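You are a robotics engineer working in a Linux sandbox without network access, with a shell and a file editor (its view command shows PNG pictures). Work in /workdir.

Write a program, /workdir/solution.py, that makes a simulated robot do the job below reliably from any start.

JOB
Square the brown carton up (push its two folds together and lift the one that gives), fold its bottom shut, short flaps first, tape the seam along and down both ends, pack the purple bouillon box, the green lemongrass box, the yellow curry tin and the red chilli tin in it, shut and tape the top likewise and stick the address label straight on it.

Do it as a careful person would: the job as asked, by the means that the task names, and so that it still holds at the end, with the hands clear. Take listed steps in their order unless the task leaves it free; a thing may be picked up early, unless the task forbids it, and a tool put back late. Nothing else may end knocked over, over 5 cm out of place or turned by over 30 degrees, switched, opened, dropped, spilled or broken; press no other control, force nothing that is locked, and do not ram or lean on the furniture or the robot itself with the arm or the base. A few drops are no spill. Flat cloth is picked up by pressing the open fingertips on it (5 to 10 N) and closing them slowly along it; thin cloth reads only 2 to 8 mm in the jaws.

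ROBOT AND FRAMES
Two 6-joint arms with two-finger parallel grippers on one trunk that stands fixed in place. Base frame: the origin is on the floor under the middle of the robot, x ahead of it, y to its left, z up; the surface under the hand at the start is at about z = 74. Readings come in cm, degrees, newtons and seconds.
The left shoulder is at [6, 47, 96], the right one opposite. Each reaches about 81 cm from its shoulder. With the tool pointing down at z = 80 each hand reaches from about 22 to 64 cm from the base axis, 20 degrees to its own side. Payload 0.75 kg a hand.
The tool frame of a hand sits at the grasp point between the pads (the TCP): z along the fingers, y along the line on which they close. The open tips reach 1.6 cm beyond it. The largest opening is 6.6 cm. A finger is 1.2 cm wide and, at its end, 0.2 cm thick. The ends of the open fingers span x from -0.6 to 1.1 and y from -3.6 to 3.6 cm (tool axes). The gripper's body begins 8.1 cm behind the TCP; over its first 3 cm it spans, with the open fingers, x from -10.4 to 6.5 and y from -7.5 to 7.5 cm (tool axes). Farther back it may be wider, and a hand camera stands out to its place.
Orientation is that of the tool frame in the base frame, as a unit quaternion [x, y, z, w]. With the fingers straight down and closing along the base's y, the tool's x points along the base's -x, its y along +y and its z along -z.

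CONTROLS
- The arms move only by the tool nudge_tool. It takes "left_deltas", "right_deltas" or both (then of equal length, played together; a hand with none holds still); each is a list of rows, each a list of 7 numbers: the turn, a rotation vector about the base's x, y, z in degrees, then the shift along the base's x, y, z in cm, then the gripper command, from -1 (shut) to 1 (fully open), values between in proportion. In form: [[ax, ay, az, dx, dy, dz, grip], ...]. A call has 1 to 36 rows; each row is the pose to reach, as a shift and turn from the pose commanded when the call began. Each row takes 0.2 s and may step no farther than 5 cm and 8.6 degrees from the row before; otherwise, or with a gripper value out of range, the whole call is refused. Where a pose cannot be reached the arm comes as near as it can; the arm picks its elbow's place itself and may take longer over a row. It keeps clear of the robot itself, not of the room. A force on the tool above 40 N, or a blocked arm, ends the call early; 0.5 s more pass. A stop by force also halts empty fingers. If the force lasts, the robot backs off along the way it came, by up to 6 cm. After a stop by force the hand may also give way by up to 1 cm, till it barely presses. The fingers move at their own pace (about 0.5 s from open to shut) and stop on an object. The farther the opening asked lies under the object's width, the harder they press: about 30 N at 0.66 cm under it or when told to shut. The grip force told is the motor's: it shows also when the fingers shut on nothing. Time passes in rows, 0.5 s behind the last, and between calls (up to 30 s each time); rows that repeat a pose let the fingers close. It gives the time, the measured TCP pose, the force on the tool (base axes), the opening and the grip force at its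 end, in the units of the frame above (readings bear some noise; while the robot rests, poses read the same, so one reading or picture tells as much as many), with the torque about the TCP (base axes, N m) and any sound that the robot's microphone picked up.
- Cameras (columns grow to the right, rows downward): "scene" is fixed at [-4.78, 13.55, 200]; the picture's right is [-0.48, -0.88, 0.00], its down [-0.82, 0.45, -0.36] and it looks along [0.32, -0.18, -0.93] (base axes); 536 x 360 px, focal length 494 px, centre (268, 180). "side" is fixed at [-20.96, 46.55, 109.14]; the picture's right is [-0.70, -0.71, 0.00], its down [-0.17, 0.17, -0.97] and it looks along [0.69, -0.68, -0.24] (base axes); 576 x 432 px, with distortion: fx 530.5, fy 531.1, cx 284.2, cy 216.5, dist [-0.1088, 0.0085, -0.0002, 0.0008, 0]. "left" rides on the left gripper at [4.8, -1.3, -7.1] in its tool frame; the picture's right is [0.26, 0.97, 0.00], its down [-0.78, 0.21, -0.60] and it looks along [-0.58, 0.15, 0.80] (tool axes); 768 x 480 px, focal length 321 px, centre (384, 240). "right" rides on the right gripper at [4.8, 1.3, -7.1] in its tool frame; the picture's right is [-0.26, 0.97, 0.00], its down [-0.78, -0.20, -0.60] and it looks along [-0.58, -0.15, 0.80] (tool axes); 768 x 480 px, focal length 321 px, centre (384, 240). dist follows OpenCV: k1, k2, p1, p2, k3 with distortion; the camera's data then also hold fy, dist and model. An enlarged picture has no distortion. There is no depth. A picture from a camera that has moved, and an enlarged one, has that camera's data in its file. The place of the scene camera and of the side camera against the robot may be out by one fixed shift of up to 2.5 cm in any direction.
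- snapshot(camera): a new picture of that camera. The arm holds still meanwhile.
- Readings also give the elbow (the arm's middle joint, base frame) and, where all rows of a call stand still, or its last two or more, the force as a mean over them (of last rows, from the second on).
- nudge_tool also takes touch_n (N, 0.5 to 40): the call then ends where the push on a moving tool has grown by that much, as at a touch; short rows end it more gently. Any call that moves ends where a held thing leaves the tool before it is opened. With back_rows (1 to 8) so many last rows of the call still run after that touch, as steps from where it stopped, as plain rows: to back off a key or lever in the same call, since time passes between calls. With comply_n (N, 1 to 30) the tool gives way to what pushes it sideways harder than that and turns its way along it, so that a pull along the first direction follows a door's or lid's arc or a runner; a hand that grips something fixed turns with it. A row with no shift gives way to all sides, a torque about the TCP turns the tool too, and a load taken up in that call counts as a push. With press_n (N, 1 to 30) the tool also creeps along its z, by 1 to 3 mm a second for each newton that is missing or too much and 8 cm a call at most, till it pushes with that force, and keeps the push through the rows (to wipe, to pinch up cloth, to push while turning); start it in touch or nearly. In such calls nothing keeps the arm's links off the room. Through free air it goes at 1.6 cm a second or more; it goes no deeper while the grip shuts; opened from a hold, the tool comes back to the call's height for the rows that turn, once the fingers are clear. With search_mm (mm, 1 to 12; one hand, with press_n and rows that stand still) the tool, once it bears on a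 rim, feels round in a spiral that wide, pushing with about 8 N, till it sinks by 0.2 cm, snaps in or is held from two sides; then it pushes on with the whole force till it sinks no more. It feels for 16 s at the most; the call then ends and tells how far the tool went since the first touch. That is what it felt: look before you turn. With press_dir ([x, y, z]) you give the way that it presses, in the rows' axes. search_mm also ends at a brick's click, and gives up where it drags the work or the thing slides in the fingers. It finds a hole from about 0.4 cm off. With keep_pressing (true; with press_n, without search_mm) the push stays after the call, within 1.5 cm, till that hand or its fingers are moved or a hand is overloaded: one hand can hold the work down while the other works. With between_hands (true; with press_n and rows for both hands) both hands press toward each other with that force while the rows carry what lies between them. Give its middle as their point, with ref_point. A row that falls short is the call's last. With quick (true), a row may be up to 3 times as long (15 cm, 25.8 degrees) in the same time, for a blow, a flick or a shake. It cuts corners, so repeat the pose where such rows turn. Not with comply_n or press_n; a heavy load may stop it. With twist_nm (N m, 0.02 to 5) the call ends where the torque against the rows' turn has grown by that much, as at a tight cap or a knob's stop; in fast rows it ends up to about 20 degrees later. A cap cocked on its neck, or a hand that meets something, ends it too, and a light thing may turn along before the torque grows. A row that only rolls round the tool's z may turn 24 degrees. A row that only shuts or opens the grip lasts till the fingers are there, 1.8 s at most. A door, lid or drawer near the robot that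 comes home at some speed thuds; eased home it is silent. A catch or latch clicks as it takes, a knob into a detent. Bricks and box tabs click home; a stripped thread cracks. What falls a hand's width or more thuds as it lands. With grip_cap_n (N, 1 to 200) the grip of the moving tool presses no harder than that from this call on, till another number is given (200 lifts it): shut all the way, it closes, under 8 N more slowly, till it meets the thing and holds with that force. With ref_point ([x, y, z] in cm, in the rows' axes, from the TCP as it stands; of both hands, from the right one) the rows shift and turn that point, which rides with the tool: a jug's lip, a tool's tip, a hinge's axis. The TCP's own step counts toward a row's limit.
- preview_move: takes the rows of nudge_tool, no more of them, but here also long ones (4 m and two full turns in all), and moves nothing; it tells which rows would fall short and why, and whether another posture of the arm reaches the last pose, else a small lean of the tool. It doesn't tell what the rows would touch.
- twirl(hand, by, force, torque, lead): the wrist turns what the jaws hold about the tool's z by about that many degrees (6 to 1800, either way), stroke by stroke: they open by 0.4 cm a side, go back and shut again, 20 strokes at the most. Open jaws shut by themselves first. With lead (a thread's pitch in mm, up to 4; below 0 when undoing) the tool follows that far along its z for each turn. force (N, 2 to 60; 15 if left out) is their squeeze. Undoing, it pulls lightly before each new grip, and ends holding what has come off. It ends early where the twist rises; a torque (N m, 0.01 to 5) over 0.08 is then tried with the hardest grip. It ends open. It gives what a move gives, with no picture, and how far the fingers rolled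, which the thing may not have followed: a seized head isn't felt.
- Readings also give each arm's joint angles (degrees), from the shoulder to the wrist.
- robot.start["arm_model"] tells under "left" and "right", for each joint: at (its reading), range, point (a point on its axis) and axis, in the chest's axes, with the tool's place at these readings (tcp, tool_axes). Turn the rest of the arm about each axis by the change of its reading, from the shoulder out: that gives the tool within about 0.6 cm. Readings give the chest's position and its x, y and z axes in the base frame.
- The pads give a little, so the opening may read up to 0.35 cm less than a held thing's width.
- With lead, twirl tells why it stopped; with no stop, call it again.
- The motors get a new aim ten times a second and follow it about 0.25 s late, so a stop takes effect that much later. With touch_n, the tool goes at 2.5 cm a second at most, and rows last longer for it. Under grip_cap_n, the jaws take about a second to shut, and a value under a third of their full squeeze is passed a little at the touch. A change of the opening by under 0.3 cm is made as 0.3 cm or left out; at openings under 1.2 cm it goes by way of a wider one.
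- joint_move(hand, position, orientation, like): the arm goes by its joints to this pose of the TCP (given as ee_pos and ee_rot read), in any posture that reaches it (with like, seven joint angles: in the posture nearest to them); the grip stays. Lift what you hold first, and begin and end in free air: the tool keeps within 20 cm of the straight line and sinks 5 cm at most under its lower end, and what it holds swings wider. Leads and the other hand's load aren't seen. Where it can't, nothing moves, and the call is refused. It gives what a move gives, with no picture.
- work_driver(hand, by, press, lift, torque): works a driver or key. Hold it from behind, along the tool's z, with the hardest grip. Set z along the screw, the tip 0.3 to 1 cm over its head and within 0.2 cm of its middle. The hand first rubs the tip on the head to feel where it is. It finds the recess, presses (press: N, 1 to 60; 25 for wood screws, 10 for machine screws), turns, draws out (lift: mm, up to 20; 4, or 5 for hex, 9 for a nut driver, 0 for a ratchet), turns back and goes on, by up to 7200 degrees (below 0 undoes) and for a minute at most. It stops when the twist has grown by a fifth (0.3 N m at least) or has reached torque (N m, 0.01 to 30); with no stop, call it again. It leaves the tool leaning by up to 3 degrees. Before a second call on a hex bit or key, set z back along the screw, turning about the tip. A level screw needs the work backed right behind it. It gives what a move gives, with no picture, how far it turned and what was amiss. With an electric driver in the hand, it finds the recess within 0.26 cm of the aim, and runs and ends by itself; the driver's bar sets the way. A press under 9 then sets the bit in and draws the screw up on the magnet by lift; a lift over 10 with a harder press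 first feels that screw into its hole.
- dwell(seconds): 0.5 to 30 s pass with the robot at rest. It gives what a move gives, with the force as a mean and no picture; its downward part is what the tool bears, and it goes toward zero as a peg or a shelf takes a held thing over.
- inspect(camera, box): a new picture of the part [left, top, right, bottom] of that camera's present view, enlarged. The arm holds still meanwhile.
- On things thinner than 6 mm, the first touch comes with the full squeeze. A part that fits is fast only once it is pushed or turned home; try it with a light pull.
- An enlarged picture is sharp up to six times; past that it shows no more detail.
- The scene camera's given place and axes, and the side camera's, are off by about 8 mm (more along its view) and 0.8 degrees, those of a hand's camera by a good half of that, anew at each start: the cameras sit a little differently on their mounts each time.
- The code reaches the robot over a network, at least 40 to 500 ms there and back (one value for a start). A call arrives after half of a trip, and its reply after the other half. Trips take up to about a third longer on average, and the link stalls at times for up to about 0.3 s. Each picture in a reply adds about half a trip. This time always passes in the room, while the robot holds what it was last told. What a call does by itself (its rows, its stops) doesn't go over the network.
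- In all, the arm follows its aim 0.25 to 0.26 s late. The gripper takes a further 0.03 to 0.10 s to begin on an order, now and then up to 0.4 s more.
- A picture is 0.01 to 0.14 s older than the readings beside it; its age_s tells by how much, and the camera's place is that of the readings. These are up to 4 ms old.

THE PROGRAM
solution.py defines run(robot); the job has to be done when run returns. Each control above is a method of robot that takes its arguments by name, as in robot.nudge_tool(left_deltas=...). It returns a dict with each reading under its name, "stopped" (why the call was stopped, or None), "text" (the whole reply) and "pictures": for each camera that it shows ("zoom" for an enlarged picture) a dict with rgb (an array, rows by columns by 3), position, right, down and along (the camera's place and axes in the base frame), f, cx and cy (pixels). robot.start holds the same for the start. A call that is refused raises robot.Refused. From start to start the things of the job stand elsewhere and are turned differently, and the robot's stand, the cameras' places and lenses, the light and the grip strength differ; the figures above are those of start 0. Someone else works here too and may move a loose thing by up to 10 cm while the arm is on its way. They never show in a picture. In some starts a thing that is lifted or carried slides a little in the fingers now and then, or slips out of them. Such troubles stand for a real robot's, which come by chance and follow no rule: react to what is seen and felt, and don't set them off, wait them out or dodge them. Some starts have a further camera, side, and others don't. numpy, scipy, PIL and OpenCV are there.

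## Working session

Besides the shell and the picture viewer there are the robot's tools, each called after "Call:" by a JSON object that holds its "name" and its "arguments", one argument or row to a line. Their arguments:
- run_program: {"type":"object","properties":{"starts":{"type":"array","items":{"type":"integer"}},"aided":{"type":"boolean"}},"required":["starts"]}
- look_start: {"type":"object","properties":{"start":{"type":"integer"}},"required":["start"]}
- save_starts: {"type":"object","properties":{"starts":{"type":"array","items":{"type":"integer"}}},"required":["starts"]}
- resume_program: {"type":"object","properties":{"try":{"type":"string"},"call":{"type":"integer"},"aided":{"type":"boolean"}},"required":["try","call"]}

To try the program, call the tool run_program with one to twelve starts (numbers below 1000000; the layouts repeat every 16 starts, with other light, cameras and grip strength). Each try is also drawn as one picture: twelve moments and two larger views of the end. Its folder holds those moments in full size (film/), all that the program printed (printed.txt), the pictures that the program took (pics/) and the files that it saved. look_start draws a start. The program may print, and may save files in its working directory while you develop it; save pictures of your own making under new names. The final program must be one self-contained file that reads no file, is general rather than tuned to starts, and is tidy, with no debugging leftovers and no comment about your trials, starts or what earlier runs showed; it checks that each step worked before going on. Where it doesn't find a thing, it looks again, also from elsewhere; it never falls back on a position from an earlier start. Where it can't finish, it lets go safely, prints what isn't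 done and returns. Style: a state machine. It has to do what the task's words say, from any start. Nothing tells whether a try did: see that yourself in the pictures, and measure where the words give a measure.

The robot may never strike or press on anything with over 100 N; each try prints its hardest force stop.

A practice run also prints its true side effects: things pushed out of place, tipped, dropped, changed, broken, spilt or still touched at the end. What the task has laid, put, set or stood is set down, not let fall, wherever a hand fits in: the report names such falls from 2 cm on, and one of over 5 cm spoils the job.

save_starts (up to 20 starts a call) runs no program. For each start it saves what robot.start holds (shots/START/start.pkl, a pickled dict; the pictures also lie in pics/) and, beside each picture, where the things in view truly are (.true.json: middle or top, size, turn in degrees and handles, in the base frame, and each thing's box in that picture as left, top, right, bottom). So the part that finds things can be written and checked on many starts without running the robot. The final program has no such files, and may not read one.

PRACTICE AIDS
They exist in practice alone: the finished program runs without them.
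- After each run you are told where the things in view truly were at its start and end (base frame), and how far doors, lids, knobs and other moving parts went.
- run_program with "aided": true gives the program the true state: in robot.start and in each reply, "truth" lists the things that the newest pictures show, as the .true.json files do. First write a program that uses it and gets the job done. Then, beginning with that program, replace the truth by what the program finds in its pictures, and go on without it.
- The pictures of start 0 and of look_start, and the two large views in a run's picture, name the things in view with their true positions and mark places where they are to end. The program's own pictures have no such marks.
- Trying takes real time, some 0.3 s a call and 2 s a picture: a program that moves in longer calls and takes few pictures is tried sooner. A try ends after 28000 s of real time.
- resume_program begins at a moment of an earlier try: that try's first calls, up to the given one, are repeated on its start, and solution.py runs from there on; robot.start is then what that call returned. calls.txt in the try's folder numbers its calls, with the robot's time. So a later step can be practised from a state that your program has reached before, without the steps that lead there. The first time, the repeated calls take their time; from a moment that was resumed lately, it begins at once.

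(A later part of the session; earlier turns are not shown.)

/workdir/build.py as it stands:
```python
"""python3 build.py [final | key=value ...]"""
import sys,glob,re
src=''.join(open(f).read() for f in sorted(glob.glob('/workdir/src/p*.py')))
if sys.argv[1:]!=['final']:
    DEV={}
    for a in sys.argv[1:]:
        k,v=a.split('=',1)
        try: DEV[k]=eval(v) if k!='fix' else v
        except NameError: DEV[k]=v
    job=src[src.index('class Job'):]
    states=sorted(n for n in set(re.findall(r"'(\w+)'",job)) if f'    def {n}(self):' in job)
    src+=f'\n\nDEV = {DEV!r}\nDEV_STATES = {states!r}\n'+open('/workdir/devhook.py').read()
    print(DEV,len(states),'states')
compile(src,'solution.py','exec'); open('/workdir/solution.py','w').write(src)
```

```bash
cd /workdir && ls && wc -l src/*.py devhook.py build.py
```

```text
__pycache__
base.py
build.py
devhook.py
dry.py
ed.py
eyes.py
flip.py
layout.py
lg.py
lib.py
mont.py
pics
pnp.py
runs
shots
solution.py
src
start0
steps.py
tmp
  163 src/p1_geometry.py
  334 src/p2_arms.py
  267 src/p3_vision.py
  207 src/p4_things.py
  208 src/p5_bench.py
  677 src/p6_job.py
  113 devhook.py
   14 build.py
 1983 total
```

```bash
cd /workdir && cat src/p1_geometry.py src/p2_arms.py
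```

```text
"""Erects a carton, tapes its bottom, packs it, tapes its top and labels it.

Lengths are in cm and angles in degrees; a pose is a 4 x 4 matrix in the base frame.
The job is a state machine (class Job). It first calibrates both arms and the scene
camera against the flat carton and then works from models fitted to the pictures.
"""
import cv2
import numpy as np
from scipy.spatial.transform import Rotation

X, Y, Z = np.eye(3)
TABLE = 74.0
TIP = 1.6
OPEN = 6.6


class Trouble(Exception):
    """A step did not work."""


# ------------------------------------------------------------------ geometry

def V(*values):
    return np.array(values, float)


def norm(v):
    return float(np.linalg.norm(v))


def unit(v):
    return np.asarray(v, float) / max(norm(v), 1e-9)


def sind(a):
    return np.sin(np.radians(a))


def cosd(a):
    return np.cos(np.radians(a))


def wrap(a):
    return (a + 180) % 360 - 180


def heading(a):
    return V(cosd(a), sind(a), 0)


def bearing(v):
    return float(np.degrees(np.arctan2(v[1], v[0])))


def tilt(toward, a):
    """Straight down, swung by a toward a level direction."""
    return unit(toward) * sind(a) - Z * cosd(a)


def turn(axis, a):
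    x, y, z = unit(axis)
    K = np.array([[0, -z, y], [z, 0, -x], [-y, x, 0]])
    return np.eye(3) + sind(a) * K + (1 - cosd(a)) * K @ K


def spin(v):
    return turn(v, norm(v))


def rotvec(R):
    return np.degrees(Rotation.from_matrix(R).as_rotvec())


def aim(z, x):
    """Axes with this z, and with x as near as can be to the given one."""
    z = unit(z)
    y = unit(np.cross(z, x))
    return np.column_stack([np.cross(y, z), y, z])


def pose(R=np.eye(3), p=(0, 0, 0)):
    T = np.eye(4)
    T[:3, :3], T[:3, 3] = R, p
    return T


def on_table(x, y, yaw):
    return pose(turn(Z, yaw), (x, y, TABLE))


def place_of(T):
    return V(T[0, 3], T[1, 3], bearing(T[:3, 0]))


def tip_pose(R, p, side=0.0):
    """Tool pose that puts the fingertip at tool y = side on the point p."""
    return pose(R, p - R @ V(0, side, TIP))


def nudged(x, pivot):
    """The motion by the shift x[:3] and the rotation vector x[3:6] about a pivot."""
    R = spin(x[3:6])
    return pose(R, pivot + x[:3] - R @ pivot)


def inv(T):
    return pose(T[:3, :3].T, -T[:3, :3].T @ T[:3, 3])


def at(T, p):
    return np.asarray(p, float) @ T[:3, :3].T + T[:3, 3]


def shifted(T, d):
    return pose(T[:3, :3], T[:3, 3] + d)


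def blend(A, B, t):
    return pose(spin(rotvec(B[:3, :3] @ A[:3, :3].T) * t) @ A[:3, :3], A[:3, 3] * (1 - t) + B[:3, 3] * t)


def gap(A, B):
    """Distance and angle between two poses."""
    cosine = (np.trace(B[:3, :3] @ A[:3, :3].T) - 1) / 2
    return V(norm(A[:3, 3] - B[:3, 3]), np.degrees(np.arccos(np.clip(cosine, -1, 1))))


def steps_between(A, B, cm, deg):
    return max(1, int(np.ceil(max(gap(A, B) / (cm, deg)) - 1e-6)))


def dense(poses, cm=3.0, deg=8.0):
    out = poses[:1]
    for A, B in zip(poses, poses[1:]):
        n = steps_between(A, B, cm, deg)
        out += [blend(A, B, (k + 1) / n) for k in range(n)]
    return out


def grid(x, y, z, n=2):
    """Points that fill a box; with n = 2 its corners."""
    return np.stack(np.meshgrid(*[np.linspace(*r, n) for r in (x, y, z)]), -1).reshape(-1, 3)


def drum(x, y, radius, z):
    """Corners of an upright cylinder."""
    return np.array([heading(a) * radius + (x, y, h) for a in range(0, 360, 20) for h in z])


def block(T, x, y, z, rounding=0.0):
    """An obstacle: the ranges x, y and z in the frame T, its upright edges rounded."""
    ranges = np.array([x, y, z], float)
    return inv(T @ pose(p=ranges.mean(1))), np.diff(ranges)[:, 0] / 2 - (rounding, rounding, 0), rounding


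def distance(blocks, points):
    """Signed distance of each point from the nearest block."""
    signed = lambda a, b: np.hypot(np.maximum(a, 0), np.maximum(b, 0)) + np.minimum(np.maximum(a, b), 0)
    out = np.full(len(points), 99.0)
    for T, half, rounding in blocks:
        x, y, z = (np.abs(at(T, points)) - half).T
        out = np.minimum(out, signed(signed(x, y) - rounding, z))
    return out


# ---------------------------------------------------------------------- arms

LIMITS = np.array([[-175, 175], [-104, 70], [24, 178], [-175, 175], [-105, 126], [-175, 175]], float)
UPPER_ARM, FOREARM, HAND = np.hypot(6, 30), 30.0, 20.0
ELBOW_KINK = np.degrees(np.arctan2(6, 30))
TOOL_AXES = np.column_stack([-Z, Y, X])
PARKED = V(-40, -25, 120, 0, 50, 0)
FURNITURE = [block(np.eye(4), (-50, 150), (-150, 150), (0, TABLE)),
             block(np.eye(4), (-30, 19), (-150, 150), (0, 85)),
             block(np.eye(4), (19, 150), (-150, -56), (0, 83)),
             block(np.eye(4), (19, 150), (36, 150), (0, 83))]


def hand_points(sign, width):
    """Points on the fingers, their rail, the wrist, the camera and its counterpart (tool frame)."""
    fingers = [(sx * (0.55 + 0.33 * d if d < 7 else 2.0), sy * (width / 2 + y), TIP - d)
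               for d in (0, 1.5, 3, 4.5, 6.4, 8.5) for sx in (1, -1) for sy in (1, -1)
               for y in (0.07 * max(0, d - 1.5), min(2.6, 0.2 + 0.37 * d))]
    return np.vstack([fingers, grid((-3, 2.7), (-7.5, 7.5), (-11, -8.1), 4), grid((-3.5, 2), (-2.5, 2.5), (-22, -11), 3),
                      grid((4.3, 6.5), (-1.3 * sign - 1.2, -1.3 * sign + 1.2), (-9.5, -7)),
                      grid((-11.5, -5), (-2.3, 2.3), (-14, -9), 3)])


class Arm:
    """One arm. All of its poses and joint angles are true ones: the readings plus the calibrated offsets."""

    def __init__(self, hands, side):
        self.hands, self.side, self.sign = hands, side, 1 if side == 'left' else -1
        self.shoulder = V(6, 47 * self.sign, 96)
        self.base = [block(pose(p=self.shoulder), (-11, 11), (-11, 11), (-30, 14), 11)]
        self.offset = np.zeros(6)
        self.shapes = [hand_points(self.sign, w) for w in range(8)]
        self.held = np.zeros((0, 3))
        self.jaws = OPEN
        # Per big joint: the way it last ran, its sag and dead band, and the doubt about those two.
        self.way = np.zeros(3)
        self.slack = np.array([[0, 0.12], [-0.5, 0.65], [-0.2, 0.38]])
        self.doubt = np.array([np.diag(d) for d in ((0.05, 0.005), (0.2, 0.05), (0.2, 0.03))])

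    def read(self, reply):
        self.reading = np.delete(V(*reply[self.side + '_joint angles']), 2)
        self.read_pose = pose(Rotation.from_quat(reply[self.side + '_ee_rot']).as_matrix(), reply[self.side + '_ee_pos'])
        self.force = V(*reply[self.side + '_wrist_force'])
        self.width = reply[self.side + '_grip_width']

    def resume(self):
        """Take the present pose as the commanded one, as the robot does after a stop."""
        self.command, self.goal, self.way = self.read_pose, self.pose, np.zeros(3)

    @property
    def q(self):
        return self.reading + self.offset

    @property
    def pose(self):
        return self.correction(self.reading, self.offset) @ self.read_pose

    @property
    def tip(self):
        return at(self.pose, (0, 0, TIP))

    @property
    def lag(self):
        return self.goal[:3, 3] - self.pose[:3, 3]

    def correction(self, reading, offset):
        return self.forward(reading + offset) @ inv(self.forward(reading))

    def chain(self, q):
        """Tool pose, elbow and wrist."""
        R = turn(Z, -self.sign * q[0]) @ turn(Y, q[1])
        elbow = self.shoulder + R @ V(6, 0, 30)
        R = R @ turn(Y, q[2] - 90)
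        wrist = elbow + R[:, 0] * FOREARM
        R = R @ turn(X, -self.sign * q[3]) @ turn(Y, q[4]) @ turn(X, -self.sign * q[5])
        return pose(R @ TOOL_AXES, wrist + R[:, 0] * HAND), elbow, wrist

    def forward(self, q):
        return self.chain(q)[0]

    def postures(self, T):
        """Both wrist postures for a pose; out of reach the elbow lies beyond its limit."""
        w = T[:3, 3] - HAND * T[:3, 2] - self.shoulder
        d = np.clip(norm(w), 5, UPPER_ARM + FOREARM - 0.02)
        corner = lambda a, b, c: np.degrees(np.arccos((a * a + b * b - c * c) / (2 * a * b)))
        q1 = bearing((w[2], np.hypot(w[0], w[1]))) - corner(UPPER_ARM, d, FOREARM) - ELBOW_KINK
        q2 = 180 - corner(UPPER_ARM, FOREARM, d) + ELBOW_KINK
        R = (turn(Z, bearing(w)) @ turn(Y, q1 + q2 - 90)).T @ T[:3, :3] @ TOOL_AXES.T
        bend = np.degrees(np.arccos(np.clip(R[0, 0], -1, 1)))
        return [V(-self.sign * bearing(w), q1, q2, -self.sign * bearing((-f * R[2, 0], f * R[1, 0])), f * bend,
                  -self.sign * bearing((f * R[0, 2], f * R[0, 1]))) for f in (1, -1)]

    def margin(self, q):
        """Degrees to the nearest joint limit or to the straight wrist."""
        q = q - self.offset
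        return min((q - LIMITS[:, 0]).min(), (LIMITS[:, 1] - q).min(), abs(q[4]) - 6)

    def track(self, poses, q):
        """The joint angles that carry on from q through the poses."""
        out = []
        for T in poses:
            q = q + min((wrap(p - q) for p in self.postures(T)), key=lambda d: np.abs(d).sum())
            out.append(q)
        return out

    def plan(self, path):
        """The margin and the first joint angles of the best posture for a path."""
        poses = dense(path)
        ways = [(min(map(self.margin, self.track(poses, q))), q) for q in self.postures(path[0])]
        return max(ways, key=lambda w: min(w[0], 10) - np.abs(w[1] - self.q).sum() / 200)

    def choose(self, options, path_of):
        """Of several options the one whose path is followed best."""
        def worth(option):
            path = path_of(option)
            margin, q = self.plan(path)
            room = distance(FURNITURE[1:], np.vstack([at(T, self.shapes[-1]) for T in path])).min()
            return min(margin, 12) + 4 * min(room - 1, 0) - np.abs(q - self.q).sum() / 100
        return max(options, key=worth)

    def look_pose(self, eye, target, up):
        """The tool pose that sets the camera at eye, looking at target."""
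        R = aim(target - eye, up) @ aim(V(-0.58, 0.15 * self.sign, 0.8), X).T
        return pose(R, eye - R @ V(4.8, -1.3 * self.sign, -7.1))

    def body(self, q, width=None):
        """Points on the arm and on what it holds, and their radii."""
        T, elbow, wrist = self.chain(q)
        t = np.linspace(0, 1, 8)[:, None]
        links = np.vstack([wrist + t * (elbow - wrist), wrist + t[:3] * (T[:3, 3] - wrist), elbow + t[:5] * (self.shoulder - elbow)])
        hand = np.vstack([self.shapes[int(np.clip(round(self.width if width is None else width), 0, 7))], self.held])
        return np.vstack([at(T, hand), links]), np.r_[np.zeros(len(hand)), np.full(len(links), 3.5)]

    def lead(self, path):
        """Commands that carry the joints through their dead band onto the wanted poses."""
        track, out = self.track([self.goal] + path, self.q), []
        for before, q in zip(track, track[1:]):
            self.way = np.clip(self.way + (q - before)[:3] / 0.08, -1, 1)
            T = self.forward(q - self.offset + np.r_[self.slack[:, 0] + self.slack[:, 1] * self.way, 0, 0, 0])
            last = out[-1] if out else self.command
            out.append(blend(last, T, 1 / max(1, *gap(last, T) / (4.9, 8.4))))
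        return out

    def learn(self, before):
        """Update sag and dead band from where a free move came to rest."""
        now = self.postures(self.read_pose)[0]
        miss = self.postures(self.command)[0] - now
        for j in range(3):
            h = V(1, self.way[j])
            error = miss[j] - h @ self.slack[j]
            if abs(h[1]) == 1 and (self.reading[j] - before[j]) * h[1] > 0.3 and abs(error) < 1.2:
                P = self.doubt[j] + np.diag([0.02, 0.0005])
                gain = P @ h / (h @ P @ h + 0.04)
                self.slack[j] += gain * error
                self.doubt[j] = P - np.outer(gain, h @ P)

    def play(self, path, jaws, **how):
        self.hands.play({self: path}, {self: jaws}, **how)

    def move(self, path, jaws=None, **how):
        self.hands.move({self: path}, {} if jaws is None else {self: jaws}, **how)

    def shift(self, d, **how):
        self.move(shifted(self.goal, d), **how)

    def grip(self, jaws, hold=1, **how):
        self.move(self.goal, jaws, hold=hold, loaded=True, **how)

    def settle(self, T, times=2):
        """Correct the goal until the hand truly stands at T."""
        for _ in range(times):
            error = T[:3, 3] - self.pose[:3, 3]
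            if norm(error) > 0.12:
                self.shift(0.8 * error, loaded=True)

    def feel(self, d, most, step=0.35):
        """Step along d until the hand stays behind; gives its pose at the touch."""
        behind = np.clip(self.lag @ d, -0.2, 0.2)
        for _ in range(int(most / step) + 1):
            last = self.pose[:3, 3]
            self.shift(d * step, loaded=True)
            if (self.pose[:3, 3] - last) @ d < step / 2 and (self.lag @ d - behind > 0.45 or -self.force @ d > 11):
                return self.pose
        raise Trouble('felt nothing where a surface should be')

    def swing(self, q, splits=2):
        """Go to a posture by the joints."""
        T, like = self.forward(q - self.offset), np.insert(q - self.offset, 2, 0)
        try:
            reply = self.hands.call('joint_move', hand=self.side, position=T[:3, 3].tolist(), like=like.tolist(),
                                    orientation=Rotation.from_matrix(T[:3, :3]).as_quat().tolist())
        except self.hands.robot.Refused:
            if not splits:
                raise Trouble('the arm found no way') from None
            for x in ((self.q + q) / 2, q):
                self.swing(x, splits - 1)
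            return
        self.resume()
        self.doubt[:, 0, 0] += (0.02, 0.4, 0.2)
        if reply['stopped']:
            raise Trouble(reply['stopped'])
        self.command = T

    def travel(self, q):
        for x in self.hands.route(self, q):
            self.swing(x)

    def goto(self, path):
        """Go to the first pose of a path, clear of everything, in a posture that can follow the rest."""
        margin, q = self.plan(path)
        if margin < 0:
            raise Trouble(f'out of the {self.side} arm\'s reach')
        self.travel(q)


class Hands:
    """Both arms, and the obstacles that they keep clear of."""

    def __init__(self, robot):
        self.robot, self.obstacles, self.rng = robot, {}, np.random.default_rng(1)
        self.arms = self.left, self.right = Arm(self, 'left'), Arm(self, 'right')
        for arm in self.arms:
            arm.read(robot.start)
            arm.resume()

    def call(self, name, **args):
        reply = getattr(self.robot, name)(**args)
        for arm in self.arms:
            if arm.side + '_ee_pos' in reply:
                arm.read(reply)
        return reply

    def play(self, paths, jaws=None, loaded=False, carrying=False, **options):
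        """One row per pose. loaded: the hands bear on something. carrying: losing a held thing is trouble."""
        n = max(map(len, paths.values()))
        padded = lambda rows: (list(rows) + [rows[-1]] * n)[:n]
        paths = {arm: padded(path) for arm, path in paths.items()}
        jaws = {arm: padded(np.atleast_1d((jaws or {}).get(arm, arm.jaws))) for arm in paths}
        first, restarts, heard = 0, 0, ''
        while first < n:
            last, rows, before = min(n, first + 36), {}, {arm: arm.reading for arm in paths}
            for arm, path in paths.items():
                C, led = arm.command, arm.lead(path[first:last])
                rows[arm.side + '_deltas'] = [
                    np.r_[rotvec(T[:3, :3] @ C[:3, :3].T), T[:3, 3] - C[:3, 3], np.clip(2 * w / OPEN - 1, -1, 1)].tolist()
                    for T, w in zip(led, jaws[arm][first:last])]
                arm.command, arm.goal, arm.jaws = led[-1], path[last - 1], jaws[arm][last - 1]
            reply = self.call('nudge_tool', **rows, **options)
            stopped, heard = reply['stopped'], heard + reply['text']
            for arm in paths:
                if stopped or 'short' in reply['text']:
                    arm.resume()
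                elif not loaded:
                    arm.learn(before[arm])
            if stopped:
                if carrying or restarts > 1 or 'held thing' not in stopped:
                    raise Trouble(stopped)
                restarts += 1
                last = min(range(first, last), key=lambda i: sum(gap(paths[arm][i], arm.pose) @ (1, 0.25) for arm in paths))
            first = last
        self.heard = heard

    def move(self, goals, jaws=None, cm=3.0, deg=6.5, hold=1, **how):
        """Straight through each hand's waypoints, all hands in step."""
        goals = {arm: [arm.goal] + (g if isinstance(g, list) else [g]) for arm, g in goals.items()}
        for arm in jaws or {}:
            goals.setdefault(arm, [arm.goal, arm.goal])
        paths = {arm: [] for arm in goals}
        for i in range(max(map(len, goals.values())) - 1):
            legs = {arm: (g[min(i, len(g) - 1)], g[min(i + 1, len(g) - 1)]) for arm, g in goals.items()}
            n = max(steps_between(A, B, cm, deg) for A, B in legs.values())
            for arm, (A, B) in legs.items():
                paths[arm] += [blend(A, B, (k + 1) / n) for k in range(n)]
        self.play({arm: path + path[-1:] * hold for arm, path in paths.items()}, jaws, **how)

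    def blocks(self, skip=()):
        return [b for name, blocks in self.obstacles.items() if name not in skip for b in blocks]

    def room(self, arm, q, blocks=None, width=None):
        """Clearance of a posture from the furniture, the arm's own base and the blocks (by default all things)."""
        points, radii = arm.body(q, width)
        things = FURNITURE + (self.blocks() if blocks is None else blocks)
        return min((distance(things, points) - radii).min(), distance(arm.base, points[radii == 0]).min())

    def allows(self, arm, path, blocks=None, width=None, room=0.35):
        """Whether an arm can follow a path and has room at its waypoints."""
        if max(norm(T[:3, 3] - HAND * T[:3, 2] - arm.shoulder) for T in path) > UPPER_ARM + FOREARM - 1:
            return False
        margin, q = arm.plan(path)
        return margin > 4 and all(self.room(arm, x, blocks, width) > room for x in arm.track(path, q))

    def route(self, arm, b, want=3.0):
        """Joint waypoints to the posture b that keep clear of everything, the other arm included."""
        other = self.left if arm is self.right else self.right
        peer, peer_radii = (x[::2] for x in other.body(other.q))
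        a, rng = arm.q, self.rng

        def room(q):
            points, radii = arm.body(q)
            apart = np.linalg.norm(points[::2, None] - peer, axis=2) - radii[::2, None] - peer_radii
            return min(self.room(arm, q), apart.min() - 2)

        def clear(p, q, room_p, room_q):
            A, B = arm.forward(p)[:3, 3], arm.forward(q)[:3, 3]
            n = int(np.abs((q - p) * (1, 1, 1, 0.4, 0.5, 0.3)).max() / 3) + 2
            for t in sorted(np.arange(1, n) / n, key=lambda t: abs(t - 0.5)):
                x = p + (q - p) * t
                P = arm.forward(x)[:3, 3]
                if P[2] < min(A[2], B[2]) - 4 or norm(P - A - (B - A) * t) > 16:
                    return False
                if room(x) < min(want, room_p - 0.3 + 8 * t, room_q - 0.3 + 8 * (1 - t)):
                    return False
            return True

        ends = room(a), room(b)
        if clear(a, b, *ends):
            return [b]
        trees = [[a]], [[b]]
        for k in range(500):
            x = a + (b - a) * rng.uniform() + rng.normal(0, (14, 12, 14, 20, 20, 20)) * (0.5 + k / 150) - (8, 12, 0, 0, 0, 0)
            if arm.margin(x) < 4 or room(x) < want + 0.5:
                continue
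            links = []
            for tree, end in zip(trees, ends):
                near = sorted(tree[1:], key=lambda way: np.abs(way[-1] - x).sum())[:3]
                links.append(next((way for way in tree[:1] + near if clear(way[-1], x, end if len(way) == 1 else 9, 9)), None))
            if all(links):
                return links[0][1:] + [x] + links[1][::-1]
            for tree, way in zip(trees, links):
                if way:
                    tree.append(way + [x])
        raise Trouble(f'no free way for the {arm.side} arm')
```

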